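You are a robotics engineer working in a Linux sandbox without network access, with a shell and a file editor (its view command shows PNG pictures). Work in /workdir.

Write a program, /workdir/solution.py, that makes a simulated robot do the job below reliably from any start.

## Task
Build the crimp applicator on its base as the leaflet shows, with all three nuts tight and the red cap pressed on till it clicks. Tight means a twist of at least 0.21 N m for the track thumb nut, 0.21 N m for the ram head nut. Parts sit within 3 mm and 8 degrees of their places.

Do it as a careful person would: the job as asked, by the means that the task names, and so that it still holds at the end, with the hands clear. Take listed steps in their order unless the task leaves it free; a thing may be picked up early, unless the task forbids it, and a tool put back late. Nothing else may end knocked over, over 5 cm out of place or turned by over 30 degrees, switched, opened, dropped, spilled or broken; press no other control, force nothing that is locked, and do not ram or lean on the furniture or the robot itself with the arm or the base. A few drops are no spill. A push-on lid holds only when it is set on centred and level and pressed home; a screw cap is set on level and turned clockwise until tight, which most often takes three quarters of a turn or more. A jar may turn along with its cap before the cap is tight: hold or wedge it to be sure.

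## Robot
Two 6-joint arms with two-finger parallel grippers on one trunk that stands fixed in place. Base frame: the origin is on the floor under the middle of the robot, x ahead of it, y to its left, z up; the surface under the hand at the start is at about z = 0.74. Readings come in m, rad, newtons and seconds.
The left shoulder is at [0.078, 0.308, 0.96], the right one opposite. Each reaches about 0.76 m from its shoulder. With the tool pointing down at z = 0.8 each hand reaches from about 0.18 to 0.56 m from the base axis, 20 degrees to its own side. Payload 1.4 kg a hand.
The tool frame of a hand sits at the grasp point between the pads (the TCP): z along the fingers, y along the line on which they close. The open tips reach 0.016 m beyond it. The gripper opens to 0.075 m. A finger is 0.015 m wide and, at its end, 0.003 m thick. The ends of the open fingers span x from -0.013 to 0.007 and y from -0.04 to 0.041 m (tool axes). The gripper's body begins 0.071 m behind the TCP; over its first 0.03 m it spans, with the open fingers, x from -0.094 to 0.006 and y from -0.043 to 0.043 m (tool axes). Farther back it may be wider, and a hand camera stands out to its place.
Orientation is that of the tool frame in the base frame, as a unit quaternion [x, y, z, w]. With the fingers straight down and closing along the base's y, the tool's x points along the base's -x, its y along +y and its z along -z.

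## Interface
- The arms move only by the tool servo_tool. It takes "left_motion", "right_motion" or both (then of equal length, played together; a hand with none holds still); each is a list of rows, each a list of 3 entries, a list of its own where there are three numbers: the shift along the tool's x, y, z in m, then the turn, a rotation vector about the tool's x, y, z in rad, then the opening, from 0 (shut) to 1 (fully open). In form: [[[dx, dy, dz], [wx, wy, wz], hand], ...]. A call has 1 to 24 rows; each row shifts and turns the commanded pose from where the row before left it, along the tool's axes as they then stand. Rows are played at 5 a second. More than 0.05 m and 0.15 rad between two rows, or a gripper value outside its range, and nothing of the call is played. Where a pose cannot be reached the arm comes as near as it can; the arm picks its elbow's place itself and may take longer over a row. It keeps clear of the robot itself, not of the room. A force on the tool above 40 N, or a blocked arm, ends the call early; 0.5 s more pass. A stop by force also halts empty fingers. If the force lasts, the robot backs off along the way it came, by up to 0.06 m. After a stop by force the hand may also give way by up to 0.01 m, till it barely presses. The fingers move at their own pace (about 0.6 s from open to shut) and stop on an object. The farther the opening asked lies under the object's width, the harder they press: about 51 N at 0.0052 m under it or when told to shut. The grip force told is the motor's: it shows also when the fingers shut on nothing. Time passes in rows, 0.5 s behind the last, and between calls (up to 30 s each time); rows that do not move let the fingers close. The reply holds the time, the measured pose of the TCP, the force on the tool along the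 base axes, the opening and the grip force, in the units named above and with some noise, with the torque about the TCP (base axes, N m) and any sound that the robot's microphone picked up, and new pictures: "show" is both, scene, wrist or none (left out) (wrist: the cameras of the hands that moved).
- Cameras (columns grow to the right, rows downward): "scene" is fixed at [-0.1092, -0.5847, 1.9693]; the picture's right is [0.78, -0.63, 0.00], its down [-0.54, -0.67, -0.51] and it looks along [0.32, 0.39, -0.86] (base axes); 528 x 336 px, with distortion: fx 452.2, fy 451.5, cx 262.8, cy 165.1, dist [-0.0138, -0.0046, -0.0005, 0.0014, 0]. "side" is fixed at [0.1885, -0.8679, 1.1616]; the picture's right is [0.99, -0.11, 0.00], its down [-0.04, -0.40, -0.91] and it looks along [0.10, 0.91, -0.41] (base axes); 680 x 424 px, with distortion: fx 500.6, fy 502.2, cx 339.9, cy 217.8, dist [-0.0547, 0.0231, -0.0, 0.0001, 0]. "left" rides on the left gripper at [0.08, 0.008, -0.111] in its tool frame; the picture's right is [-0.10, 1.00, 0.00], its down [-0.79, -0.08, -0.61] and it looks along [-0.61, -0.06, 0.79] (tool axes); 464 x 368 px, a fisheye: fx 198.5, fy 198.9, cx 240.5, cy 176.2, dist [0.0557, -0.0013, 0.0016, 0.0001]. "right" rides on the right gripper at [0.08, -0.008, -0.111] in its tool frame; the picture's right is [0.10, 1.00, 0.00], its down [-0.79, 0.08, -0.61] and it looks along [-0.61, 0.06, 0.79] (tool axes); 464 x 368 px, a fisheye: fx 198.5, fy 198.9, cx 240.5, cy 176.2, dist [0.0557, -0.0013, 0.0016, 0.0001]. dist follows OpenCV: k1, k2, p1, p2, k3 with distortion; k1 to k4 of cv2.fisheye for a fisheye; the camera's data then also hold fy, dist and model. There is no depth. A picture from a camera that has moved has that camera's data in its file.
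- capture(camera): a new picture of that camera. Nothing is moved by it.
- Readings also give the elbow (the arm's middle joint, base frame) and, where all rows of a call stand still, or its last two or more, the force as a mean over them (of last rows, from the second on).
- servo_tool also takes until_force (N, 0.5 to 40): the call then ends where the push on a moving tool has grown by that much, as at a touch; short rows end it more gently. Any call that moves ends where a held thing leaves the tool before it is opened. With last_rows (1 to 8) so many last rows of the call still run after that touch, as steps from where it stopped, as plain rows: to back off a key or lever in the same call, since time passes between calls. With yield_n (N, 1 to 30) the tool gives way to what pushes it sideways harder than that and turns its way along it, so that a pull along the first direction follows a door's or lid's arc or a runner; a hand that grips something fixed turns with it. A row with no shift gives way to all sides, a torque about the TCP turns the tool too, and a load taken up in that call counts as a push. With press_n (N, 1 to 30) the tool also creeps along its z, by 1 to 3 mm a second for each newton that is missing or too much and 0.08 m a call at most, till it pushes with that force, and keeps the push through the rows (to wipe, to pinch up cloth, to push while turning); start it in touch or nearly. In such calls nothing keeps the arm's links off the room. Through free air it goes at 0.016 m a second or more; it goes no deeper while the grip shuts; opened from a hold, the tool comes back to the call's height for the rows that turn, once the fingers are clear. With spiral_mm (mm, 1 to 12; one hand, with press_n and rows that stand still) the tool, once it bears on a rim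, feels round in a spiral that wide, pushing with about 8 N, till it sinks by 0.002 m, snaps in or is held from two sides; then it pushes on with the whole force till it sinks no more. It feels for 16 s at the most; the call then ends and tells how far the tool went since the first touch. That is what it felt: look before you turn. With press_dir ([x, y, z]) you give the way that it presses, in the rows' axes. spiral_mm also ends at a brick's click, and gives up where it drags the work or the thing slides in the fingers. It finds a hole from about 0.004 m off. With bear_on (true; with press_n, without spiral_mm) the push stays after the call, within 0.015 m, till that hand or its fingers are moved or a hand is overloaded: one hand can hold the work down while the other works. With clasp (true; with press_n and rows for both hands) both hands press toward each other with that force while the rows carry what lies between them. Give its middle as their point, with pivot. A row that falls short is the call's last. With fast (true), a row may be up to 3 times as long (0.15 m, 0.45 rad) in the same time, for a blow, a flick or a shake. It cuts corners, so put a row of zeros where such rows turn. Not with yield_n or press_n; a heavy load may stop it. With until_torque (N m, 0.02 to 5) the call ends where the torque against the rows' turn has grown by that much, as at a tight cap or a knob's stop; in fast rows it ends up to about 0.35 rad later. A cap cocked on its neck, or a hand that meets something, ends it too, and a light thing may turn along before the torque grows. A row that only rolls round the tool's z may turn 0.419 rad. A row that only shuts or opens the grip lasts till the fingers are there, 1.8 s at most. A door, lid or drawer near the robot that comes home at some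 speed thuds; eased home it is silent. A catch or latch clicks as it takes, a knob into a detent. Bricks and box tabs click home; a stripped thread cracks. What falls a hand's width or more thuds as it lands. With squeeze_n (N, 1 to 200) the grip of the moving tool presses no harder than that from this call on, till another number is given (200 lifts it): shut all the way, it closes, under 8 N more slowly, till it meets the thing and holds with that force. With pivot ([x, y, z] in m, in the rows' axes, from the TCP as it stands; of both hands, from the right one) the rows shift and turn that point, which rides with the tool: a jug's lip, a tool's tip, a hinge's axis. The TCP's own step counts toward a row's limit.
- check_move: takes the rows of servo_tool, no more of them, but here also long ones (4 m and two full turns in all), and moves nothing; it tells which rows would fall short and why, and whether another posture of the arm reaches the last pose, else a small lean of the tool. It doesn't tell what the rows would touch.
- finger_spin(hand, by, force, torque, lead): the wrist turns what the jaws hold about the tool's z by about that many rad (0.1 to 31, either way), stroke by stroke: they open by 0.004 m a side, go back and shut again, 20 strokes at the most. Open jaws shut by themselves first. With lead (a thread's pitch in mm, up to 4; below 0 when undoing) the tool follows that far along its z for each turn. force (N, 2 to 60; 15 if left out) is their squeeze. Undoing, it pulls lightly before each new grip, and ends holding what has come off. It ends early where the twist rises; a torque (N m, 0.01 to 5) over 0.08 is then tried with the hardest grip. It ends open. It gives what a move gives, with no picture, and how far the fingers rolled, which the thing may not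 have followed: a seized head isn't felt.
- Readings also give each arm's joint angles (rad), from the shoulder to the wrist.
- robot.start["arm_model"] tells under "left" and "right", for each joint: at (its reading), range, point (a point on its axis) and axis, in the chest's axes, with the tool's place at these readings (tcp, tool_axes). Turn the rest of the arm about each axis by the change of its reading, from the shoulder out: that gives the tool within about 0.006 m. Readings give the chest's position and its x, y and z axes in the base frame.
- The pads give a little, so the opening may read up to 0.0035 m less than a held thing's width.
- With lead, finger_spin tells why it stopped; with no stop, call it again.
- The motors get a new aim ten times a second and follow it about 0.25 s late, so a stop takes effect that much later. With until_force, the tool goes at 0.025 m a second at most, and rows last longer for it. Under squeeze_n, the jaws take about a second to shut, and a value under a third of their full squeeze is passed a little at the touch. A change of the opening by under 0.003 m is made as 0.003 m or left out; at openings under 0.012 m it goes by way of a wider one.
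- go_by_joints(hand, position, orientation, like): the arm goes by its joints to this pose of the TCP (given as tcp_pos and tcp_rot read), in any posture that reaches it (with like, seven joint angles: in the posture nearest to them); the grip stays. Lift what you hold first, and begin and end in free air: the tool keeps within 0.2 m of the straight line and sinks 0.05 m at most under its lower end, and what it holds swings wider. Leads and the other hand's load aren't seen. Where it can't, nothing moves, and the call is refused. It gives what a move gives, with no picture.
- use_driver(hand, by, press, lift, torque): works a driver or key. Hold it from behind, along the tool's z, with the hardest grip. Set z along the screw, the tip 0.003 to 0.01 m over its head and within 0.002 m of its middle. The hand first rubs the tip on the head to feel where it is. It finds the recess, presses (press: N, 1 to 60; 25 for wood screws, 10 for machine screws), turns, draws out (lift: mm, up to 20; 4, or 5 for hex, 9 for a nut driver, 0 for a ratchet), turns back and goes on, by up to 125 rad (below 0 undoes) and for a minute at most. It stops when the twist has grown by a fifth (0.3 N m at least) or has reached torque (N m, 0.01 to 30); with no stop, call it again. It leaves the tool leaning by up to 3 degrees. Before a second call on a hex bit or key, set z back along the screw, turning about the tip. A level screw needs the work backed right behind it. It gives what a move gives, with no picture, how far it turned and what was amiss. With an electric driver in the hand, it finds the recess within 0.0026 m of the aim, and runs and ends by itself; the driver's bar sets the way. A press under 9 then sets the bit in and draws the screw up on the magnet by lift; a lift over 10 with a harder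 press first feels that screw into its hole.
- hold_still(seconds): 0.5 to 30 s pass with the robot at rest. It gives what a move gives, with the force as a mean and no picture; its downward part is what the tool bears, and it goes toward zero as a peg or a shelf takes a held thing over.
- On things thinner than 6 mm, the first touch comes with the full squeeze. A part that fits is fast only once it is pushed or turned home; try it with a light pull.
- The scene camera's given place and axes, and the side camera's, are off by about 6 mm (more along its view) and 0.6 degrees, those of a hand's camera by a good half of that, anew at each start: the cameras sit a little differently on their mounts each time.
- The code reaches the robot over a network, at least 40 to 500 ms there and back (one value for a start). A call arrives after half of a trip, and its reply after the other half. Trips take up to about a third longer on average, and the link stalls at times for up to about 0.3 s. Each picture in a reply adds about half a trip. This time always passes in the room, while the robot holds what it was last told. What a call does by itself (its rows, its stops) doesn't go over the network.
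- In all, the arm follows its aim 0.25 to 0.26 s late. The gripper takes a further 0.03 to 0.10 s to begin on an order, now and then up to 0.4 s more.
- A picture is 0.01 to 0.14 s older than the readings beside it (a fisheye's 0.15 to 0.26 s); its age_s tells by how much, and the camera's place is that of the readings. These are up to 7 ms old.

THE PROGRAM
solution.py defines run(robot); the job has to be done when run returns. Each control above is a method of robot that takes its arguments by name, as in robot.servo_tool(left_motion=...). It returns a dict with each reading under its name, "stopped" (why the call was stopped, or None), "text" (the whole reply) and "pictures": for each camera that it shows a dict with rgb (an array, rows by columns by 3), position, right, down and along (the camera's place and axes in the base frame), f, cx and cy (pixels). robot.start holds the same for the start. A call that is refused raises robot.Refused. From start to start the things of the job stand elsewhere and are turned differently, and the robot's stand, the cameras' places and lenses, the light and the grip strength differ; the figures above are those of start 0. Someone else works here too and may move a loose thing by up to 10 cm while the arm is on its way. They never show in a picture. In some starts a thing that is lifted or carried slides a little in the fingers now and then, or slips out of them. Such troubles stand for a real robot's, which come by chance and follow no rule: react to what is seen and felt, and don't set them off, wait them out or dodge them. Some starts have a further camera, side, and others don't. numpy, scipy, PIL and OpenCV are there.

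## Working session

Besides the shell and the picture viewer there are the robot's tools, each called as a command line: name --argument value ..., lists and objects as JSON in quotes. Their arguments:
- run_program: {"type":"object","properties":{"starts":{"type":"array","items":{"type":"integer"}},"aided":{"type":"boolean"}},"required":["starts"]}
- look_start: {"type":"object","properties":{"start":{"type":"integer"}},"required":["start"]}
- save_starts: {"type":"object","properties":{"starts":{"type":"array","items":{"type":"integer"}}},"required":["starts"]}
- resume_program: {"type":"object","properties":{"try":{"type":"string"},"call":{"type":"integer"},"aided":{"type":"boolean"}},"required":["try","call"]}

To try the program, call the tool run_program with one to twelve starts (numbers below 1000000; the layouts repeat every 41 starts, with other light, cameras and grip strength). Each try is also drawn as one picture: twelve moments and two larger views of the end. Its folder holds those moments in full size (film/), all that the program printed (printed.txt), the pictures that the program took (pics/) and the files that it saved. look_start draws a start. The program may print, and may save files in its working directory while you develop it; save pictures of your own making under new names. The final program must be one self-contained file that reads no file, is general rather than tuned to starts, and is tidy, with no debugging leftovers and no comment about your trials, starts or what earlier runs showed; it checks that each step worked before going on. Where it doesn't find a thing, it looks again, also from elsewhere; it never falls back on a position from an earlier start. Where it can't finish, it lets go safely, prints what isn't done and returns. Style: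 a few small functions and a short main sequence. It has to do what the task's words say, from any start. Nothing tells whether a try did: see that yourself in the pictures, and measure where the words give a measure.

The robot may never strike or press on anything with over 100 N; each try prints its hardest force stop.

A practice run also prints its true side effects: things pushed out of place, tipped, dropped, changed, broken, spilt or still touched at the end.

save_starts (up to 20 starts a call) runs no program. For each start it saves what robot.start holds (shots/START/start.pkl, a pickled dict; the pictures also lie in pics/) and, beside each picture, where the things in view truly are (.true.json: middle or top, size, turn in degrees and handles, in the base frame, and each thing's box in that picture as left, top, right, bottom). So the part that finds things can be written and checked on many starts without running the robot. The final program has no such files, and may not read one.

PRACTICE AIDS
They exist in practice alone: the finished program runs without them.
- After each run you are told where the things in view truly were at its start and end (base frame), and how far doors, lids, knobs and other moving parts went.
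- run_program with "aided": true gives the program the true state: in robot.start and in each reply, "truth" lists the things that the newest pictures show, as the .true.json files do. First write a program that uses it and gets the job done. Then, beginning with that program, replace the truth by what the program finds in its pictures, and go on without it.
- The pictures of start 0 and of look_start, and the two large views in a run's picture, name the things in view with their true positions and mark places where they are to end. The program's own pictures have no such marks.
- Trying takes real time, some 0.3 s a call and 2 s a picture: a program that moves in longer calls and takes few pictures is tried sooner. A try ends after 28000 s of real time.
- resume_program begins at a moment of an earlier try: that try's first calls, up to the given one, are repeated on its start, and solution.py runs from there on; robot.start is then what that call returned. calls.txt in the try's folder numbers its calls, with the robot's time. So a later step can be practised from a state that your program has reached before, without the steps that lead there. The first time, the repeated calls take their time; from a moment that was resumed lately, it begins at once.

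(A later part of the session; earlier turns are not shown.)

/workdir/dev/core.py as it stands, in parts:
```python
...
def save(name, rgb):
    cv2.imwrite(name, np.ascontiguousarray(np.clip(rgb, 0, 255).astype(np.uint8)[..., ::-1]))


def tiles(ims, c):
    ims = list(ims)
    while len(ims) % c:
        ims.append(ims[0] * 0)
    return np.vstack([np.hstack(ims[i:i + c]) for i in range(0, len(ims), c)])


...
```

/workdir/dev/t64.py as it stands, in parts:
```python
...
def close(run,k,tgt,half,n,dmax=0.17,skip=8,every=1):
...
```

```bash
cd /workdir; cat src/j_looking.py src/l_handling.py
```

```text
# ---------------------------------------------------------------- taking a closer look

WELL_SEEN = 110  # so many edge points two close views show of the smallest part


@lru_cache(None)
def lookouts(sign):
    """Many poses of the hand over the table, from which to choose where to look from."""
    low, high = (0.2, -0.62, 0.79, -2.6, -1.4, -0.4), (0.64, 0.62, 1.0, 2.6, 0.4, 0.4)
    x, y, z, yaw, pitch, roll = np.random.default_rng(0).uniform(low, high, (200000, 6)).T
    hands = shift(x, y, z) @ turn("z", yaw) @ turn("y", pitch) @ turn("x", roll) @ FINGERS_DOWN
    hands = hands[joint_room(backward(sign, hands)) > 0.1]
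    rooms = [clearance(hand_with_camera(75), batch, [(TABLE, shift(z=TABLE_Z)), (TRUNK, np.eye(4))], 0.03)
             for batch in np.array_split(hands, 40)]
    return hands[np.concatenate(rooms) >= 0.03]


def vantage(arm, bench, target, eyes=(), without=None, size=15 * MM):
    """A posture from which the camera sees the target from near by, and from another side than the given eyes."""
    hands, other = lookouts(arm.sign), bench.other(arm)
    wrists, other_wrist = (poses[..., 1, :] @ inverse(WRIST_TO_TCP)[:, 3] for poses in (hands, other.hand))
    rays = target - hands[:, :3] @ arm.mount[:, 3]
    ahead = np.sum(unit(rays) * (hands[:, :3, :3] @ arm.mount[:3, 2]), 1)
    costs = norm(rays) / 0.03 + 3 * (1 - ahead) + 3 * norm(hands[:, :3, 3] - arm.hand[:3, 3])
    costs += 0.3 * (3 - np.sum(hands[:, :3, :3] * arm.hand[:3, :3], (1, 2))) + 8 * np.maximum(unit(rays)[:, 2] + 0.5, 0)
    costs += arm.wariness(hands) + sum(6 * np.cos(angle_between(rays, target - eye)) ** 2 for eye in eyes)
    order = np.flatnonzero((ahead > 0.6) & (arm.sign * (other_wrist - wrists) > 0.12))
    order = order[np.argsort(costs[order])]
    compass = np.array([(0, 0, 0), (1, 0, 0), (-1, 0, 0), (0, 1, 0), (0, -1, 0)])
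    points, frame = target + size * (0.8 * compass + 0.5 * norm(compass)[:, None] * UP), target + (size + 10 * MM) * compass
    obstacles, screens = bench.obstacles(arm), placed_planes(bench.things(without) + other.body()[:1])
    found = []
    for batch in np.split(order[:6000], range(150, min(len(order), 6000), 150)):
        batch = batch[arm.would_see(hands[batch], frame).all(1)]
        for things in (obstacles[-3:], obstacles[:-3]):
            batch = batch[clearance(hand_with_camera(75), hands[batch], things, 0.028) >= 0.028]
        found += [(costs[i] + 10 * hidden(target - rays[i], points, screens).mean(), i) for i in batch]
        if len(found) > 60 or (found and len(batch) and min(found)[0] <= costs[batch[-1]]):
            break
    for _, i in sorted(found):
        if joint_room(arm.joints_for(hands[i])) > 0.02:
            return arm.joints_for(hands[i])
    raise Trouble(f"the {arm.side} camera can't get a view")


def look_at(arm, bench, target, eyes=(), without=None, size=15 * MM):
    arm.travel(vantage(arm, bench, target, eyes, without, size), bench.obstacles(arm), OPENING)
    return arm.look()


def survey_postures(arm, bench, count, views):
    """Postures high over this arm's half of the table, from which the camera best sees what the views have not."""
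    xs, ys = np.meshgrid(np.arange(-0.24, 0.16, 0.022), np.arange(-0.03, 0.5 if views else 0.46, 0.022))
    points = carry(bench.first_base, np.c_[xs.ravel(), -arm.sign * ys.ravel(), np.full(xs.size, 0.012)])
    screens = placed_planes([thing for thing in bench.things()[3:] if np.ptp(thing[0].bounds, axis=0)[2] > 0.03])
    hands = lookouts(arm.sign)
    cameras = hands @ arm.mount
    keep = (cameras[:, 2, 2] < -0.7) & (cameras[:, 2, 3] < TABLE_Z + 0.27) & (arm.sign * hands[:, 1, 3] < 0.03)
    keep[keep] = carry(hands[keep], hand_with_camera(75).vertices)[..., 2].min(1) > TABLE_Z + 0.135
    hands = bench.dice.permutation(hands[keep])[:400]
    hands = hands[clearance(hand_with_camera(75), hands, bench.obstacles(arm), 0.02) >= 0.02]
    hands = hands[joint_room(arm.joints_for(hands)) > 0.03]
    hands = np.concatenate([[view.at @ inverse(arm.mount) for view in views], hands]) if views else hands
    eyes = (hands @ arm.mount)[:, :3, 3]
    shown = np.array([arm.would_see(hand[None], points)[0] & ~hidden(eye, points, screens, -4 * MM) for hand, eye in zip(hands, eyes)])
    worth = shown * np.minimum((0.2 / norm(points - eyes[:, None])) ** 3, 0.5)
    unseen, chosen = np.ones(len(points)), []
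    for number in range(len(views) + count):
        chosen.append(number if number < len(views) else (worth @ unseen ** 2).argmax())
        unseen *= 1 - worth[chosen[-1]]
        worth = worth * np.minimum(norm(eyes - eyes[chosen[-1]]) / 0.1, 1)[:, None] if number >= len(views) else worth
    return shortest_tour(arm.joints, list(arm.joints_for(hands[chosen[len(views):]])))


def look_round(bench, arm, count, views):
    """Adds pictures of this arm's half of the table to the views."""
    bench.call_on(arm)
    for number, joints in enumerate(survey_postures(arm, bench, count, views)):
        arm.travel(joints, bench.obstacles(arm) + [(CLUTTER, bench.first_base)] * (number > 0), OPENING)
        views.append(arm.look())


def survey(bench):
    """Finds the boards and all loose parts afresh, and looks again for those that are not clearly seen."""
    sides = [], []
    for side, board in enumerate((LEFT_BOARD, RACK)):
        look_round(bench, bench.arms[side], 7, sides[side])
        found = find_board(sides[side], board, bench.boards[side], bench.applicator())
        note("board", found.support, mmdeg(gap(found.at, bench.boards[side])))
        bench.boards[side] = found.at if found.support > 0.15 else bench.boards[side]
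    tall = [part for part in bench.loose if part.kind in (GUARD, WIRE_CRIMPER, INSULATION_CRIMPER)]
    for part in bench.loose:
        part.at, part.merit = bench.boards[1] @ HOMES[part.kind] if part in tall else part.at, 0
    locate(bench, sum(sides, []), tall, 0.02)
    locate(bench, sum(sides, []), [part for part in bench.loose if part.merit < 0.4], 0.34)
    note_parts(bench)
    doubtful = [part for part in bench.loose if part.merit < 0.45 or bench.times_missed(part.kind, part.at)]
    if doubtful:
        for side in (1, 0):
            look_round(bench, bench.arms[side], 4, sides[side])
        locate(bench, sum(sides, []), doubtful, 0.6)
        note_parts(bench, doubtful)
    for part in bench.loose:
        if part.fell is not None and part.merit < 0.75 and sum(kind is part.kind for kind, _ in bench.misses) % 2 == 0:
            part.at, part.merit, part.rivals = part.fell, 0.3, ()
    bench.stale = False


def levelled(bench, kind, at):
    """The nearest pose in which the part lies in one of its ways on the table, a board or the base's plate."""
    ups = products(kind.ways, kind.alike)[:, 2, :3] @ at[:3, :3].T
    up, middle = ups[ups[:, 2].argmax()], pose(kind.centre(at))
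    flat = nudged(middle, np.r_[0, 0, 0, unit(np.cross(up, UP)) * angle_between(up, UP)]) @ inverse(middle) @ at
    return raised(flat, TABLE_Z + floor_heights(bench, kind.centre(flat)[None])[0] - kind.lowest(flat))


def is_sunk(bench, part, at):
    """Whether the part would cut into what is under it or beside it in this pose, other than its own pins or slot."""
    points = carry(at, part.shape.filling)
    things = [] if bench.at_home(part.kind, at) else [(HOLDERS, bench.boards[1])] + bench.applicator()
    cuts = np.mean(points[:, 2] < TABLE_Z + floor_heights(bench, points) - 2.5 * MM) > 0.06
    return (cuts or clearance(part.shape, at[None], things)[0] < -3.5 * MM) and not bench.steps_under(part.kind, at)


def readings(bench, part, views, guess, merit):
    """Fits of the part that start from the guess, level and leaning: their worth, merit, fit and whether it is level."""
    kind, flat = part.kind, levelled(bench, part.kind, guess)
    over = (kind.centre(guess) - kind.centre(flat))[2] * (norm(gap(flat, guess)[3:]) < 8 * DEG)
    if bench.at_home(kind, guess):
        starts = [(guess, guess, spread((2, 2, 0.5), 1.5), True)]
    else:
        starts = [(flat, raised(flat, np.clip(over, -3 * MM, 3 * MM)), spread((3, 3, 0.5), (0.4, 0.4, 8)), True),
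                  (guess, guess, spread(3, 8), False)]
    for at, start, doubt, level in starts:
        found = fit(kind.shape, at, views, doubt, bench.things(part), WIDE, start, SURVEY_ERROR)
        sunk = is_sunk(bench, part, found.at)
        found.likeness *= not (sunk and part.is_perched)
        likelihood = 0.6 if sunk else 1 if level or part.is_perched else 0.87
        yield likelihood * found.merit * min(found.count / WELL_SEEN, 1) + 0.4 * merit, merit, found, level


def level_poses(bench, kind, centre):
    """The part's poses when it lies in any of its ways on what is under the centre."""
    spot = np.r_[centre[:2], TABLE_Z + floor_heights(bench, centre[None])[0]]
    return [at for way in kind.ways for at in kind.resting(spot, ROUND[:1 if kind.is_round and abs(way[2, 2]) > 0.9 else None] @ way)]


def caught_poses(bench, part):
    """The part's poses, straight and aslant, on the pins or in the slot over which it is."""
    kind, lean, poses = part.kind, min(12, 0.8 / part.kind.size) * DEG, []
    slants = [UPRIGHT] + [way @ turn("x", steps * lean) @ way.T for steps in (1, 2, 3, 4) for way in ROUND[::3]]
    turns = products(slants, turn("z", heading(bench.base) + lean * np.array([0] if kind.is_round else [-1, 0, 1])))
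    for step in bench.steps_under(kind, part.at, 0.025):
        for height in np.arange(step.place[2], step.entry + 4, 5.6):
            poses += list(kind.resting(np.r_[kind.centre(bench.base @ step.seat)[:2], TABLE_Z + height * MM], turns))
    return poses


def scanned(bench, part, views, poses):
    """The few among the poses, each shifted round about, whose edges lie best on those of the views."""
    choices, shifts = [], np.mgrid[-9:10, -9:10, -2.8:2.9:1.4].reshape(3, -1).T * MM
    for at in poses:
        scores, centre = np.zeros(len(shifts)), part.kind.centre(at)
        for view in views:
            points, tangents = (each[::1 + len(each) // 70] for each in view.visible(part.shape, at, bench.things(part)))
            if len(points) > 10:
                steps = view.project(centre + shifts) - view.project(centre)
                scores += view.alignment(carry(at, points), tangents @ at[:3, :3].T, steps) * min(len(points) / 30, 1)
        choices.append((scores.max(), pose(shifts[scores.argmax()]) @ at))
    return [at for _, at in sorted(choices, key=lambda choice: -choice[0])[:5]]


def first_guesses(bench, part, views):
    """Merits and poses from which to start fitting the part."""
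    kind, known = part.kind, [(0.8 * merit, at) for merit, at in [(part.merit, part.at), *part.rivals]]
    radius, top = (PERCH_RADIUS, RAM_STUD_TOP * MM) if part.is_perched else (max(20 * MM, kind.size / 3), 0)
    found = [(merit, at) for merit, _, at in hypotheses(bench, views, [part], radius, 2, top)[:5]]
    if part.is_perched:
        for at in scanned(bench, part, views, caught_poses(bench, part)) + scanned(bench, part, views, level_poses(bench, kind, part.centre)):
            known.append((max([0.25] + [merit for merit, other in found if norm(kind.centre(other) - kind.centre(at)) < kind.size / 3]), at))
    return found + known


def recognise(bench, part, views):
    """The fit that the close views bear out best among the part's ways to lie, and whether it is level in that one."""
    kind, rng = part.kind, np.random.default_rng(0)
    choices = [each for merit, guess in first_guesses(bench, part, views) for each in readings(bench, part, views, guess, merit)]
    for number in range(11):
        _, merit, found, level = max(choices, key=lambda choice: choice[0])
        if found.likeness < 0.7 and not bench.at_home(kind, found.at):
            middle, step = pose(kind.centre(found.at)), rng.normal(size=6) * spread(2, min(12, 0.8 / kind.size))
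            guesses = [nudged(middle, step) @ inverse(middle) @ found.at]
            for guess in guesses if number else scanned(bench, part, views, level_poses(bench, kind, middle[:3, 3])):
                choices += readings(bench, part, views, guess, merit)
    note("  choices", len(choices), [(round(float(c[0]), 2), round(float(c[2].support), 2), round(float(c[2].likeness), 2), "L" if c[3] else "f", int(np.arccos(np.clip(c[2].at[2, 2], -1, 1)) / DEG)) for c in sorted(choices, key=lambda c: -c[0])[:4]])
    return max(choices, key=lambda choice: choice[0])[2:]


def close_error(kind, across):
    """How far off a close view may be; the smaller the part, the less its size tells of its distance."""
    return spread((across, across, 0.07 / kind.size), across / 3)


def seen_again(bench, part, view):
    """The fit of an examined part in the view of the hand that is about to touch it."""
    doubt = spread((2, 2, 1), (0.3, 0.3, 2)) if part.level else spread((2, 2, 1.2), 2.5)
    steps = swayed(part.at, pose(part.centre), doubt)
    found = best_fit(part.shape, part.at, [view], steps, bench.things(part), 6, close_error(part.kind, 0.3))
    if found.likeness < 0.5:
        wider = best_fit(part.shape, part.at, [view], 1.6 * steps, bench.things(part), 20, close_error(part.kind, 0.3))
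        found = wider if wider.merit > 1.15 * found.merit else found
    note("  hover", round(found.support, 2), "like %.2f" % found.likeness, found.count, mmdeg(gap(found.at, part.at)))
    show(view, part.shape, found.at)
    return found


def examine(bench, part, attempt):
    """Looks at the part from near by and from two sides, to learn just how it lies."""
    arm, views = bench.arms[int(part.centre[1] < bench.base[1, 3])], []
    bench.call_on(arm)
    for _ in range(2 + part.is_perched):
        views.append(look_at(arm, bench, part.centre, [view.eye for view in views], part, min(part.kind.size / 2, 0.045)))
    found, level = recognise(bench, part, views)
    moved = min(norm(part.kind.centre(found.at) - part.kind.centre(at)) for _, at in [(0, part.at), *part.rivals])
    note("  examined", part.kind.name, "%.2f" % found.support, "like %.2f" % found.likeness, found.count, "moved %.1f" % (moved / MM), level, truth_note(bench, arm, part.kind, found.at))
    for view in views:
        show(view, part.shape, found.at)
    if found.likeness * min(found.count / WELL_SEEN, 1) < max(0.5 - 0.02 * attempt, 0.4):
        bench.misses.append((part.kind, part.centre))
        raise Surprise(f"the {part.kind.name} is not where it was")
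    part.at = raised(found.at, max(TABLE_Z - part.kind.lowest(found.at), 0))
    part.level, part.sure, part.rivals = level, found.likeness > 0.58, ()
    if moved > 12 * MM and not attempt:
        raise Surprise(f"the {part.kind.name} has moved")


# ---------------------------------------------------------------- taking parts and setting them down

STAND_OFF = 32 * MM
TOUCH = 9.0


def fit_held(arm, view, others, swing=1.0):
    """Measures where the held part is in the hand; it may have slid or swung between the pads."""
    part, pads, error = arm.load, arm.hand @ shift(z=FINGER_TIP - 4 * MM), close_error(arm.load.kind, 0.15)
    swing = max(swing, 1 if part.kind.size < 0.065 else 3)

    def fit_near(in_hand, millimetres, degrees, tries):
        at = arm.hand @ in_hand
        return best_fit(part.shape, at, [view], swayed(at, pads, spread(millimetres, degrees)), others, tries, error)

    found = fit_near(part.as_taken, (1.5, 0.4, 0.7), (0.7, swing, 0.7), 3)
    if np.abs(gap(part.in_hand, part.as_taken) / spread(1, 2)).max() > 1:
        last = fit_near(part.in_hand, (1.5, 0.4, 0.7), (0.7, swing, 0.7), 3)
        found = last if last.merit > 1.05 * found.merit else found
    if found.support < 0.42:
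        slid = fit_near(part.in_hand, (4, 0.5, 3), (1, 7, 1.5), 16)
        note("  slid?", "%.2f/%.2f %.2f/%.2f" % (found.support, found.likeness, slid.support, slid.likeness), mmdeg(gap(inverse(arm.hand) @ slid.at, part.in_hand)))
        found = slid if slid.merit > max(1.2 * found.merit + 0.05, 0.9) else found
    note("  held", round(found.support, 2), "like %.2f" % found.likeness, found.count, mmdeg(gap(inverse(arm.hand) @ found.at, part.in_hand)))
    if found.merit > 0.65 and found.count > 15:
        part.in_hand = inverse(arm.hand) @ found.at


def stand_off(bench, arm, hand, width):
    """Brings the hand to where it can go straight on to the pose, and returns the camera's view from there."""
    bench.call_on(arm)
    joints = arm.joints_for(hand @ shift(z=-STAND_OFF))
    joints = joints if joint_room(joints) > 0 else arm.exits(arm.reach(hand))[0]
    roomy = (wide for wide in (0.045, 0.032) if wide > width and arm.bulk(joints[None], bench.things(), wide)[0] > 7 * MM)
    arm.travel(joints, bench.obstacles(arm), next(roomy, width))
    return arm.look()


def pinch(arm, goal, width):
    """From the stand-off: goes to the pose and shuts the fingers on something of that width."""
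    try:
        arm.glide(goal @ shift(z=-0.022), grip=(width + TAKING_SLACK) / OPENING, rest=1)
        for number in range(3):
            droop = arm.droop
            arm.glide(goal, pace=5 * MM, rest=1 + (number == 0))
            miss = gap(inverse(goal) @ arm.hand, np.eye(4))
            note("   reach", mmdeg(miss), arm.force)
            if arm.force[2] > TOUCH and arm.hand[2, 3] > goal[2, 3] + MM:
                arm.droop = droop
                arm.glide(raised(goal, arm.hand[2, 3] - goal[2, 3] + 1.5 * MM), free=False, rest=1)
                note("   touched", mmdeg(gap(inverse(goal) @ arm.hand, np.eye(4))), arm.force)
                break
            if norm(miss[:3] * [1, 0.6, 1]) < 1.7 * MM:
                break
        arm.open_to(0, rest=1)
        note("  shut", mmdeg(gap(inverse(goal) @ arm.hand, np.eye(4))), "width %.1f of %.1f" % (arm.width / MM, width / MM))
        if not -3.5 * MM < arm.width - width < 2 * MM:
            raise Trouble("the fingers missed their hold")
    except Trouble:
        withdraw(arm, max(width + TAKING_SLACK, arm.width + 4 * MM))
        raise


def take(bench, part, move, attempt):
    arm, lift = move.arm, bench.lift(part)
    view = stand_off(bench, arm, part.at @ move.hold, move.width + TAKING_SLACK)
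    if len(view.visible(part.shape, part.at, bench.things(part))[0]) > WELL_SEEN / 4:
        found = seen_again(bench, part, view)
        if found.merit < max(0.65 - 0.04 * attempt, 0.4):
            bench.misses += [] if part.sure else [(part.kind, part.centre)]
            raise Trouble(f"the {part.kind.name} is not under the hand")
        part.at = found.at
    goal = part.at @ move.hold
    pinch(arm, goal, move.width)
    slip = gap(inverse(arm.hand) @ goal, np.eye(4)) * [1, 0, 1, 0, 1, 0]
    part.in_hand = part.as_taken = nudged(np.eye(4), slip) @ inverse(move.hold)
    bench.loose.remove(part)
    arm.load, part.fell = part, None
    view = arm.look()
    fit_held(arm, view, bench.things(), 1 if part.level else 4)
    show(view, part.shape, arm.hand @ part.in_hand)
    start = arm.hand
    arm.glide(raised(start, lift + 6 * MM), pace=8 * MM, free=False, rest=1)
    note("  lifted", mmdeg(gap(arm.hand, start)), arm.force, "w %.1f" % (arm.width / MM))


def withdraw(arm, width):
    """Opens the fingers to the width and draws them back."""
    for _ in range(3):
        if arm.width < min(width, OPENING) - 2.5 * MM:
            arm.open_to(width, rest=1)
    arm.load = None
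    try:
        path = arm.straight(arm.hand, arm.hand @ shift(z=-STAND_OFF), 8 * MM)
    except Trouble:
        path = arm.between(arm.joints, arm.exits(arm.joints)[0], 8 * MM)
    arm.follow(path, width / OPENING, free=False, rest=0)


def let_go(arm, slack):
    """Eases off, opens the fingers by the slack and draws them back."""
    width = arm.width + 1 * MM + slack
    arm.send([arm.joints + arm.droop] * 2, [arm.grip, width / OPENING], rest=0)
    arm.read(arm.reply)
    withdraw(arm, width)


def set_down(bench, arm, at):
    part = arm.load
    part.at = at
    arm.travel(arm.joints_for(raised(at, bench.lift(part)) @ inverse(part.in_hand)), bench.obstacles(arm))
    view = arm.look()
    fit_held(arm, view, [])
    show(view, part.shape, arm.hand @ part.in_hand)
    goal = at @ inverse(part.in_hand)
    arm.glide(goal, pace=4 * MM, free=False, rest=0)
    arm.bear(arm.reach(goal), -2.0 * UP)
    note("  set down", mmdeg(gap(arm.hand, goal)), arm.force)
    part.at = pose(gap(arm.hand, goal)[:3] * [1, 1, 0]) @ at
    bench.loose.append(part)
    let_go(arm, TAKING_SLACK)


def set_aside(bench, arm):
    """Puts the held part on a free spot, or else back where it was."""
    part = arm.load
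    poses = products(pose(free_spots(bench, part)), ROUND, part.kind.resting(np.zeros(3), np.array(part.kind.rests)), part.kind.alike[::2])
    best = handiest(bench, arm, poses, TAKING_SLACK, 30 * MM) if len(poses) else None
    set_down(bench, arm, part.at if best is None else poses[best])
```

```bash
cd /workdir/dev; cat t64.py; cat ed.py; cat main.py; cat devtools.py
```

```text
from t37 import *
def close(run,k,tgt,half,n,dmax=0.17,skip=8,every=1):
    R=[d for d in recorded(run) if d['call']>cps(run)[str(k)]][skip:]; tgt=np.array(tgt); ims=[]
    for d in R:
        v=as_view(d)
        if d['load'] is None and norm(v.eye-tgt)<dmax and v.within(v.project(tgt[None]))[0] and (v.at[:3,2]@unit(tgt-v.eye))>0.6:
            ims.append(closeup(v,tgt,half,[],300)); print(d['call'],end=' ')
            if len(ims)>=n*every: break
    print()
    ims=ims[::every]
    return ims+[np.zeros((300,300,3),np.uint8)]*(n-len(ims))
if __name__=='__main__':
    ims=close('050_start63',5,(0.664,-0.02,0.75),0.05,4,0.2,0)+close('050_start55',10,(0.47,0.1,0.79),0.06,8,0.2,8)+close('050_start47',12,(0.451,0.075,0.798),0.08,4,0.22,8)
    save('/workdir/v/a.png',tiles(ims,4))
def sub(path, old, new, count=1):
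    path='/workdir/src/'+path+'.py' if '/' not in path else path
    s=open(path).read()
    assert old in s, (path, old[:80])
    open(path,'w').write(s.replace(old,new,count))
def cut(path, start, end, new):
    path='/workdir/src/'+path+'.py' if '/' not in path else path
    s=open(path).read()
    i=s.index(start); j=len(s) if end is None else s.index(end,i)
    open(path,'w').write(s[:i]+new+s[j:])


def run(robot):
    robot = Counted(robot)
    pickle.dump(robot.start.get("truth"), open("truth.pkl", "wb"))
    arms = [Arm(robot, "left"), Arm(robot, "right")]
    bench = Bench(arms, calibrate(arms))
    checkpoint("start", bench)
    work(bench)


def work(bench, last=20):
    try:
        for number, step in enumerate(STEPS[:last]):
            if step not in bench.seated:
                carry_out(bench, step)
                checkpoint(str(number), bench)
        print("done")
    except Trouble as trouble:
        print("NOT DONE", trouble)
    leave(bench)
    note("END")


import pickle, time, os, sys
np.set_printoptions(precision=2, suppress=True, linewidth=220)
T0 = time.time()
NOTE_FILE, LIMIT = [None], [4200]


def note(*words, **kw):
    if NOTE_FILE[0] is None:
        NOTE_FILE[0] = open("log.txt", "w") if "runs" in os.getcwd() else sys.stdout
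    print("%4d" % (time.time() - T0), *words, file=NOTE_FILE[0], flush=True, **kw)


def save(name, rgb):
    cv2.imwrite(name, np.ascontiguousarray(np.clip(rgb, 0, 255).astype(np.uint8)[..., ::-1]))


def tiles(ims, c):
    ims = list(ims)
    while len(ims) % c:
        ims.append(ims[0] * 0)
    return np.vstack([np.hstack(ims[i:i + c]) for i in range(0, len(ims), c)])


def closeup(view, centre, half, things=(), n=400, gamma=0.75, others=()):
    d = unit(np.asarray(centre) - view.eye)
    u = unit(np.cross(d, UP if abs(d[2]) < 0.98 else (1, 0, 0))); v = np.cross(d, u)
    g = np.linspace(-half, half, n)
    m = view.project(centre + g[None, :, None] * u + g[:, None, None] * v).astype(np.float32)
    im = cv2.remap(view.image, m, None, cv2.INTER_CUBIC)
    im = (255 * (np.clip(im, 0, 255) / 255) ** gamma).astype(np.uint8)
    for k, (shape, at) in enumerate(things):
        P = carry(at, view.visible(shape, at, [t for j, t in enumerate(things) if j != k] + list(others))[0]) - view.eye
        P = P[P @ d > 0.01]
        P = P / (P @ d)[:, None] * norm(centre - view.eye)
        for q in (np.c_[P @ u, P @ v] + half) / (2 * half) * (n - 1):
            if np.abs(q).max() < 2000:
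                cv2.circle(im, (int(q[0] * 16), int(q[1] * 16)), 13, ((0, 255, 0), (255, 0, 255), (0, 255, 255))[k % 3], -1, cv2.LINE_AA, 4)
    return im


class Counted:
    def __init__(self, robot, first=0):
        self.robot, self.calls, self.start, self.Refused, self.pics = robot, first, robot.start, robot.Refused, None

    def __getattr__(self, name):
        if name.startswith("__"):
        def call(**kw):
            self.calls += 1
            if time.time() - T0 > LIMIT[0] or os.path.exists("/workdir/STOP"):
                raise SystemExit("time limit")
            return getattr(self.robot, name)(**kw)
        return call


def checkpoint(name, bench):
    robot = bench.arms[0].robot
    state = dict(calls=robot.calls, pics=getattr(robot, "pics", None) or {s: robot.start["pictures"][s] for s in ("left", "right")}, arms=[{k: v for k, v in a.__dict__.items() if k not in ("robot", "reply", "load", "sight")} for a in bench.arms],
                 base=bench.base, first_base=bench.first_base, boards=bench.boards, loose=[(p.kind.name, p.at, p.merit) for p in bench.loose],
                 seated=[STEPS.index(s) for s in bench.seated], stale=bench.stale)
    if state["pics"]["left"]["rgb"].size > 10:
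        state["pics"] = {s: dict(p, rgb=np.zeros_like(p["rgb"])[:1, :1], shape=p["rgb"].shape) for s, p in state["pics"].items()}
    pickle.dump(state, open(f"cp_{name}.pkl", "wb"))
    note("CHECKPOINT", name, robot.calls)


def restore(robot, path):
    state = pickle.load(open(path, "rb")) if isinstance(path, str) else path
    robot = Counted(robot, state["calls"])
    robot.pics = state.get("pics") or {s: pickle.load(open("/workdir/shots/37/start.pkl", "rb"))["pictures"][s] for s in ("left", "right")}
    arms = []
    for d in state["arms"]:
        a = Arm.__new__(Arm); a.heard = ""; a.trail, a.setbacks, a.errand = [], [], np.eye(4); a.__dict__.update(d, robot=robot, load=None, reply=robot.start); arms.append(a)
        pic = robot.pics[a.side]
        a.sight = View(dict(pic, rgb=np.zeros(pic.get("shape", pic["rgb"].shape), np.uint8)), a.told_mount)
    bench = Bench(arms, state["first_base"])
    kinds = {s.kind.name: s.kind for s in STEPS}
    bench.base, bench.boards, bench.stale = state["base"], state["boards"], state.get("stale", False)
    bench.loose = [Part(kinds[n], at, *(rest or [1.0])) for n, at, *rest in state["loose"]]
    bench.seated = [STEPS[i] for i in state["seated"]]
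    return bench


def note_parts(bench, parts=None):
    note("parts", " | ".join("%s %.2f %s t%.0f" % (p.kind.name, p.merit, str((carry(inverse(bench.first_base), p.centre)[:2] / MM).round().astype(int).tolist()).replace(" ", ""),
                                                    np.arccos(np.clip(p.at[2, 2], -1, 1)) / DEG) for p in parts or bench.loose))


def truth_note(bench, arm, kind, at):
    same = [t for t in getattr(arm, "truth", None) or [] if kind.name.split()[-1] in t["name"] and kind.name.split()[0] in t["name"]]
    if not same:
        return ""
    t = min(same, key=lambda t: norm(np.array(t["centre"]) - kind.centre(at)))
    return "TRUTH d %s tilt %s/%.0f" % (((kind.centre(at) - t["centre"]) / MM).round(1), t.get("tilt"), np.arccos(np.clip(at[2, 2], -1, 1)) / DEG)


def mmdeg(step):
    return np.r_[step[:3] / MM, step[3:] / DEG]


IMS = []


def show(view, shape, at, more=(), half=None):
    half = half or max(0.03, 0.6 * norm(np.ptp(shape.bounds, axis=0)))
    IMS.append(closeup(view, carry(at, shape.bounds.mean(0)), half, [(shape, at), *more], 240))
    if "runs" in os.getcwd():
        save("sheet%d.png" % ((len(IMS) - 1) // 24), tiles(IMS[(len(IMS) - 1) // 24 * 24:], 6))


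def record(arm, reply):
    arm.truth = reply.get("truth")
    if "runs" in os.getcwd() and hasattr(arm.robot, "calls"):
        picture = dict(reply["pictures"][arm.side])
        picture["rgb"] = cv2.imencode(".png", picture["rgb"])[1]
        with open("views.pkl", "ab") as f:
            pickle.dump(dict(call=arm.robot.calls, side=arm.side, picture=picture, at=arm.hand @ arm.mount, hand=arm.hand, width=arm.width, truth=reply.get("truth"),
                             load=arm.load and (arm.load.kind.name, arm.load.in_hand)), f)


def recorded(run):
    out = []
    with open(f"/workdir/runs/{run}/views.pkl", "rb") as f:
        while True:
            try:
                d = pickle.load(f)
            except EOFError:
                return out
            d["picture"]["rgb"] = cv2.imdecode(d["picture"]["rgb"], 1)
            out.append(d)


def as_view(d):
    return View(d["picture"], d["at"], [(hand_shape(round(d["width"] / MM)), d["hand"])])


def held_truth(arm, base):
    truth, kind = getattr(arm, "truth", None) or [], arm.load.kind
    tb = [t for t in truth if "base" in t["name"]]
    same = [t for t in truth if kind.name.split()[-1] in t["name"] and kind.name.split()[0] in t["name"]]
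    if tb and same:
        tb = shift(*tb[0]["centre"][:2], TABLE_Z) @ turn("z", (tb[0]["yaw"] + 90) * DEG)
        mine = kind.centre(inverse(base) @ arm.hand @ arm.load.in_hand)
        note("  TRUE error", min((mine - carry(inverse(tb), np.array(t["centre"])) for t in same), key=norm) / MM)
```

```bash
cd /workdir/dev; cat > t65.py <<'E'
from t64 import *
ims=close('050_start63',5,(0.664,-0.02,0.75),0.025,4,0.2,0)
save('/workdir/v/a.png',tiles(ims,4))
E
OMP_NUM_THREADS=1 python t65.py; cd ..; cat src/m_mounting.py src/n_screwing.py
```

```text
471 473 622 822 


# ---------------------------------------------------------------- setting a held part on its pins or in its slot

CATCH, SCATTER = 1.1 * MM, 0.8 * MM
LEANING_DEPTH = 6.9  # a leaning lever this far down has caught both its pins, and settles when let go of
RAM_SAG = shift(TOWER[0] * MM, 0, 55 * MM) @ turn("y", -0.9 * DEG) @ shift(-TOWER[0] * MM, 0, -55 * MM)
WIND_UP = FRICTION * np.array([-2.5, -2.5, -0.5, 1, 1, 0])[:, None]


def stud_base(bench, step, view):
    """The base's pose as the view has it; for the parts that go on the ram, as the ram tells it, which has some play."""
    base = bench.see_base(view)
    if step.entry < RAM_TOP:
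        return base
    others = [(shape, base @ inverse(bench.base) @ at) for shape, at in bench.applicator(RAM_STEP)]
    base = base @ RAM_SAG
    found = fit(RAM.shape, base @ RAM_STEP.seat, [view], spread((0.4, 0.4, 0.3), (0.5, 0.5, 1.3)), others)
    note("  ram", round(found.support, 2), found.count, mmdeg(gap(found.at, base @ RAM_STEP.seat)))
    return found.at @ inverse(RAM_STEP.seat) if found.support > 0.3 else base


class Mounting:
    """A held part on its way into its place. Heights are those of its underside over the table, in mm."""

    def __init__(self, bench, arm, step, spin):
        self.bench, self.arm, self.step, self.spin, self.part = bench, arm, step, spin, arm.load
        self.base, self.belief, self.landings = bench.base, np.ones(700), []

    def hand_for(self, height, offset=(0, 0, 0)):
        over = shift(offset[0], offset[1], (height - self.step.place[2]) * MM) @ self.step.seat @ turn("z", offset[2])
        return self.base @ over @ self.spin @ inverse(self.part.in_hand)

    @property
    def pose(self):
        return inverse(self.base @ self.step.seat) @ self.arm.hand @ self.part.in_hand @ inverse(self.spin)

    @property
    def height(self):
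        return self.pose[2, 3] / MM + self.step.place[2]

    @property
    def offset(self):
        return np.r_[self.pose[:2, 3], heading(self.pose)]

    def measure(self):
        """Finds the base and the held part in one picture, so that the arm's own errors drop out."""
        arm, view = self.arm, self.arm.look()
        self.base = stud_base(self.bench, self.step, view)
        others = [(shape, self.base @ inverse(self.bench.base) @ at) for shape, at in self.bench.applicator()]
        fit_held(arm, view, others)
        show(view, self.part.shape, arm.hand @ self.part.in_hand, [(BASE, self.base)])
        held_truth(arm, self.base)

    def peck(self, offset, force=4.0):
        """Brings every joint to its angle from the same side, then lowers the part by the shoulder alone."""
        arm, goal = self.arm, self.hand_for(self.step.entry, offset)
        joints = arm.reach(goal)
        joints = arm.reach(goal @ inverse(arm.hand_at(joints, 1.0)) @ arm.hand_at(joints))
        aim = arm.aim_for(joints)
        lower = aim + SHOULDER * (FRICTION[1] + np.array([-0.5, 0, 0.4])[:, None] * DEG)
        press = lower[-1] + arm.strain(joints, -force * UP)
        if not arm.send([*(aim - 0.7 * DEG * SHOULDER + WIND_UP), *lower, press], rest=1):
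            raise Trouble("the part met something hard")
        arm.pass_through(joints - DEG)
        arm.read(arm.reply)

    @property
    def leans(self):
        return self.spin[2, 2] ** 2 < 0.995

    @property
    def depth(self):
        return self.step.entry - self.height

    @property
    def is_home(self):
        return self.height < self.step.place[2] + 2.5

    def seen_depth(self):
        """How far the part is in by the camera, which the arm's give does not deceive."""
        base = self.base
        with contextlib.suppress(Surprise):
            self.measure()
        depth, self.base = self.depth, base
        note("  depth by camera %.1f" % depth)
        return depth

    def is_in(self):
        """Whether the part has found its hole. A nut sinks only as far as the thread's beginning."""
        if self.part.kind not in NUTS:
            return self.depth >= 6.5 or (self.depth > 2 and self.seen_depth() > 2.8)
        dropped = len(self.landings) > 0 and self.depth > max(np.median(self.landings), -2.5) + 3.3
        return dropped or (self.depth > 2.4 and self.seen_depth() > 2.3)

    def enter(self):
        """Pecks where the hole is likeliest to be, given the pecks that failed, till the part sinks in."""
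        span = 0 if self.part.kind.is_round else self.step.span * MM
        ray = self.base[:3, :3].T @ (self.arm.hand @ self.arm.mount)[:3, 2]
        rng = np.random.default_rng(0)
        errors = np.vstack([np.diag([0.6 * MM, 0.6 * MM, 0.6 * DEG * (span > 0)]), 1.3 * MM * ray * [1, 1, 0]])
        holes = rng.normal(size=(len(self.belief), 4)) @ errors * rng.choice([1, 1, 2.2], (len(self.belief), 1))

        def chance(aims, blur):
            apart = aims[..., None, :] - holes
            miss = np.hypot(np.abs(apart[..., 0]) + np.abs(apart[..., 2]) * span, apart[..., 1])
            return 0.9 / (1 + np.exp(np.minimum((miss - CATCH) / blur, 50)))

        self.belief, drift = np.sqrt(self.belief), np.zeros(3)
        for count in range(1, 9):
            aim = holes[(chance(holes, 0.6 * SCATTER) @ self.belief).argmax()]
            self.peck(aim - drift)
            note("  peck aim", aim / (MM, MM, DEG), "got", self.offset / (MM, MM, DEG), "h %.1f" % (self.height - self.step.entry), "F", self.arm.force)
            if self.is_in() or self.height > self.step.entry + 6:
                return self.height < self.step.entry and norm(self.offset[:2]) < 7 * MM
            miss = self.offset - aim
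            self.landings.append(self.depth)
            drift += miss * (0.8 if norm(miss[:2]) > 3 * MM else 1 / (count + 1))
            self.belief *= 1 - chance(self.offset, 0.25 * MM)
        return False

    def sink(self, height, offset, force=4.0, shake=0):
        path = self.arm.straight(self.hand_for(self.height, offset), self.hand_for(max(height, self.step.place[2]), offset), 4 * MM)
        if not shake:
            self.arm.follow(path, free=False, rest=0)
        self.arm.bear(path[-1], -force * UP, shake)
        note("  lower", self.offset / (MM, MM, DEG), "h %.1f" % (self.height - self.step.place[2]), "F", self.arm.force)

    def lower(self):
        """Takes the part down its pins or slot, shaking it past what it catches on. Tells if it got well in."""
        entry, seat, offset = self.step.entry, self.step.place[2], self.offset
        for shake in (0, 1):
            if self.depth < 9:
                self.sink(entry - 12, offset, shake=shake)
        if self.depth < 9 and self.seen_depth() < 5.5:
            return False
        if not self.is_home:
            self.sink(seat, offset)
        for shake, share in ((1, 0), (2, -0.5)):
            if not self.is_home:
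                height = self.height
                self.arm.glide(self.hand_for(min(height + 4, entry - 6), share * offset), free=False, rest=0)
                self.sink(height - 6 * shake, share * offset, 4.0 + 2 * shake, shake)
                if not self.is_home and self.height < height - 4:
                    self.sink(seat, share * offset)
        return True

    def press_home(self):
        """Pushes ever harder till the part is heard to snap on."""
        for force in (5, 8, 11, 15, 19, 24):
            if "snap" not in self.arm.heard:
                self.arm.bear(self.arm.reach(self.hand_for(self.step.place[2], self.offset)), -force * UP)
                note("  press", force, self.offset / (MM, MM, DEG), "h %.1f" % (self.height - self.step.place[2]), "F", self.arm.force)
        if "snap" not in self.arm.heard:
            raise Trouble(f"the {self.part.kind.name} does not click")

    def come_over(self):
        """Brings the part over its place, by way of a look from above all that stands on the base."""
        arm, hover = self.arm, self.step.entry + HOVER
        rise = max(carry(at, shape.vertices)[:, 2].max() for shape, at in self.bench.applicator()) - TABLE_Z - hover * MM
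        self.bench.call_on(arm)
        if rise > 0:
            arm.travel(arm.exits(arm.reach(self.hand_for(hover)))[int(rise > 0.02)], self.bench.obstacles(arm))
            self.measure()
        arm.travel(arm.joints_for(self.hand_for(hover)), self.bench.obstacles(arm))

    def go_up(self):
        with contextlib.suppress(Trouble):
            self.arm.glide(raised(self.arm.hand, (self.step.entry + HOVER - self.height) * MM), pace=5 * MM, free=False)

    def go_in(self, last_try):
        """Puts the part in from over its place. Tells whether it can be let go of."""
        self.measure()
        if not self.enter():
            return False
        if self.part.kind is CAP:
            self.press_home()
        if self.part.kind in (CAP, *NUTS):
            return True
        if not self.lower():
            return False
        enough = LEANING_DEPTH if self.leans else self.step.entry - self.step.place[2] - 3
        return self.is_home or self.seen_depth() > (min(8.5, enough) if last_try else enough)

    def run(self):
        """Puts the part in and lets go of it. Tells whether it was felt to reach its seat."""
        self.arm.heard = ""
        self.come_over()
        try:
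            for attempt in range(3):
                if attempt:
                    self.go_up()
                    self.arm.glide(self.hand_for(self.step.entry + HOVER), pace=5 * MM)
                if self.go_in(attempt == 2):
                    break
            else:
                raise Trouble(f"the {self.part.kind.name} does not go in")
        except Trouble:
            self.go_up()
            raise
        felt_home = self.is_home
        self.bench.seated.append(self.step)
        self.bench.turns = 0.0
        let_go(self.arm, LEAVING_SLACK)
        return felt_home


def seat_fits(bench, step, view, rise):
    """The part's fits in the view: so far over its seat, and at steps higher up on its pins or in its slot."""
    base = stud_base(bench, step, view)
    seat, others = raised(base @ step.seat, rise), [(shape, base @ inverse(bench.base) @ at) for shape, at in bench.applicator(step)]
    fits = [fit(step.kind.shape, raised(seat, height * MM), [view], spread((0.4, 0.4, 0.8), (1.5, 1.5, 1.5)), others, (3, 2, 2, 1.5, 1.5))
            for height in (0, *np.arange(5, step.entry - step.place[2] + 4, 2.5))]
    note("  seat", fits[0].count, mmdeg(gap(fits[0].at, seat)), "like %.2f" % fits[0].likeness, np.array([each.support for each in fits]))
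    show(view, step.kind.shape, fits[0].at)
    return fits


def check_seat(bench, arm, step, felt_home, rise=0.0):
    """Makes sure by the camera that the part sits in its place; if it does not, it counts as loose again."""
    centre, views, fits = step.kind.centre(bench.base @ step.seat), [], []
    for number in range(4):
        views.append(look_at(arm, bench, centre, [view.eye for view in views], step) if number else arm.look())
        with contextlib.suppress(Surprise):
            row = seat_fits(bench, step, views[-1], rise)
            if row[0].count > 15:
                fits.append(row)
                low, *highs = np.mean([[each.support * (each.count > 15) for each in row] for row in fits], 0)
                if low > (max(0.25, max(highs) - 0.08) if felt_home else max(0.3, *highs)) and row[0].likeness > 0.35:
                    return
    if not fits:
        raise Surprise("the base is not where it was")
    caught = max(highs) > max(low + (0.15 if felt_home else 0.05), 0.28)
    if caught or max(row[0].likeness for row in fits) < (0.25 if felt_home else 0.4):
        bench.seated.remove(step)
        at = fits[-1][1 + np.argmax(highs)].at
        bench.loose.append(Part(step.kind, at, 0.3, level=False, fell=at))
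        raise (Trouble if caught else Surprise)(f"the {step.kind.name} is not in its seat")


# ---------------------------------------------------------------- screwing a nut down

SNUG, TIGHT = 0.18, 0.36
THREAD_TURNS, PITCH = 6.2, 1 * MM
STROKE_SLACK = 11 * MM
STROKE_PACE = np.array([0.05, 0.08, 0.12, 0.15, 0.15, 0.4])


def stroke_rows(joints):
    """How many rows it takes from each posture to the next, for the hand to stay on its arc."""
    return np.abs(np.diff(joints, axis=0) / STROKE_PACE).max(1)


def best_stroke(bench, step, whim):
    """The arm, the hold and the two ends of the stroke that turns the seated nut fastest, well within reach."""
    seat = bench.base @ step.seat
    station = Station(bench, step.kind, seat, bench.things(step), STROKE_SLACK, 10 * MM)
    holds, _, own = grasps(step.kind)
    choices, best = np.flatnonzero(np.arange(len(own)) // len(TILTS) == 1), (np.inf,)
    for side, grasp in itertools.product((0, 1), choices):
        station.check(grasp)
        fancy = whim * bench.dice.uniform()
        joints = np.tile(bench.arms[side].joints_for(raised(seat, 3 * MM) @ ROUND @ holds[grasp]), (2, 1))
        costs, rows = np.tile(station.costs[side, grasp], 2), stroke_rows(joints)
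        costs[~((joints[:, 2] > 0.7) & (np.abs(joints[:, 3:5]).max(1) < 1.38))] = np.inf
        for first, count in itertools.product(np.flatnonzero(np.isfinite(costs[:len(ROUND)])), range(1, 14)):
            cost = 3 * (12 + 2 * rows[first:first + count].sum()) / count + costs[first:first + count + 1].max() / 2 + fancy
            if cost < best[0]:
                best = cost, bench.arms[side], holds[grasp], first * 15 * DEG, (first + count) * 15 * DEG
    if len(best) == 1:
        raise Trouble(f"no hand can turn the {step.kind.name}")
    return best[1:]


class Screwing:
    """A hand at a nut that sits on its thread. Angles are those of the hand about the thread."""

    def __init__(self, bench, step, attempt):
        self.bench, self.step, self.width = bench, step, grasps(step.kind)[1][0]
        self.arm, self.hold, self.low, self.high = best_stroke(bench, step, min(attempt, 5))
        note("screw", self.arm.side, self.low / DEG, self.high / DEG, "tilt", np.arccos(-self.hold[2, 2]) / DEG)
        self.seat, self.stops = bench.base @ step.seat, 0

    @property
    def angle(self):
        middle = (self.low + self.high) / 2
        return middle + heading(inverse(self.seat @ turn("z", middle)) @ self.arm.hand @ inverse(self.hold))

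    def hands(self, angles):
        return raised(self.seat, 0.6 * PITCH * max(THREAD_TURNS - 1 - self.bench.turns, 0)) @ turn("z", angles) @ self.hold

    def arc(self, start, end, pace, force=0.0):
        """The motor aims that take the hand from one angle to the other while it bears down with the force."""
        arm, angles = self.arm, np.linspace(start, end, 30)
        rows = np.r_[0, np.cumsum(np.maximum(stroke_rows(arm.joints_for(self.hands(angles))), abs(end - start) / 29 / pace))]
        path = arm.joints_for(self.hands(np.interp(np.linspace(0, rows[-1], int(rows[-1]) + 2), rows, angles)))
        return path[1:] + arm.droop + FRICTION * np.sign(np.diff(path, axis=0)) + [arm.strain(each, -force * UP) for each in path[1:]]

    def regrip(self):
        """Opens the fingers, goes back to the stroke's beginning and shuts them."""
        arm, wide = self.arm, (self.width + STROKE_SLACK) / OPENING
        for _ in range(3):
            back = self.arc(self.angle, self.high, 0.4)
            played = arm.send([backward(arm.sign, arm.aim), *back, back[-1], back[-1]], [wide] * (len(back) + 2) + [0], 0, fast=True)
            if played or arm.stop:
                break
        arm.read(arm.reply)
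        if not played or abs(arm.width - self.width) > 4 * MM:
            raise Trouble(f"the {self.step.kind.name} is not between the fingers")

    def stroke(self):
        """Turns the nut: fast till it is snug, then slowly. Counts how often in a row the twist has stopped the hand."""
        arm = self.arm
        if self.stops:
            arm.send(self.arc(self.high, max(self.low, self.high - 1.2), 0.06, 2), rest=0, until_torque=TIGHT)
        else:
            arm.send(self.arc(self.high, self.low, 0.4, 2), rest=0, fast=True, until_torque=SNUG)
        arm.read(arm.reply)
        self.bench.turns += (self.high - self.angle) / (2 * np.pi)
        self.stops = self.stops + 1 if arm.stop else 0
        note("   stroke %.0f total %.2f" % ((self.high - self.angle) / DEG, self.bench.turns), self.stops, (inverse(self.hands(0) @ inverse(self.hold)) @ arm.hand @ inverse(self.hold))[:3, 3] / MM, "w %.1f" % (arm.width / MM), arm.force, arm.reply[arm.side + "_ft_torque"])
        if arm.stop and "torque" not in arm.stop:
            raise Trouble(f"the hand is stopped in turning the {self.step.kind.name}")

    def run(self):
        """Screws the nut down till it withstands the twist for tight again and again. Returns the arm that did it."""
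        arm, bench, wide = self.arm, self.bench, self.width + STROKE_SLACK
        view = stand_off(bench, arm, self.hands(self.high), wide)
        self.seat = stud_base(bench, self.step, view) @ self.step.seat
        show(view, self.step.kind.shape, self.seat)
        try:
            arm.glide(self.hands(self.high), pace=6 * MM, grip=wide / OPENING)
            for _ in range(int((THREAD_TURNS + 2) * 2 * np.pi / (self.high - self.low)) + 8):
                self.regrip()
                self.stroke()
                if self.stops >= (3 if bench.turns > THREAD_TURNS - 1.5 else 7):
                    return arm
        finally:
            withdraw(arm, wide)
        raise Trouble(f"the {self.step.kind.name} does not come tight")
```

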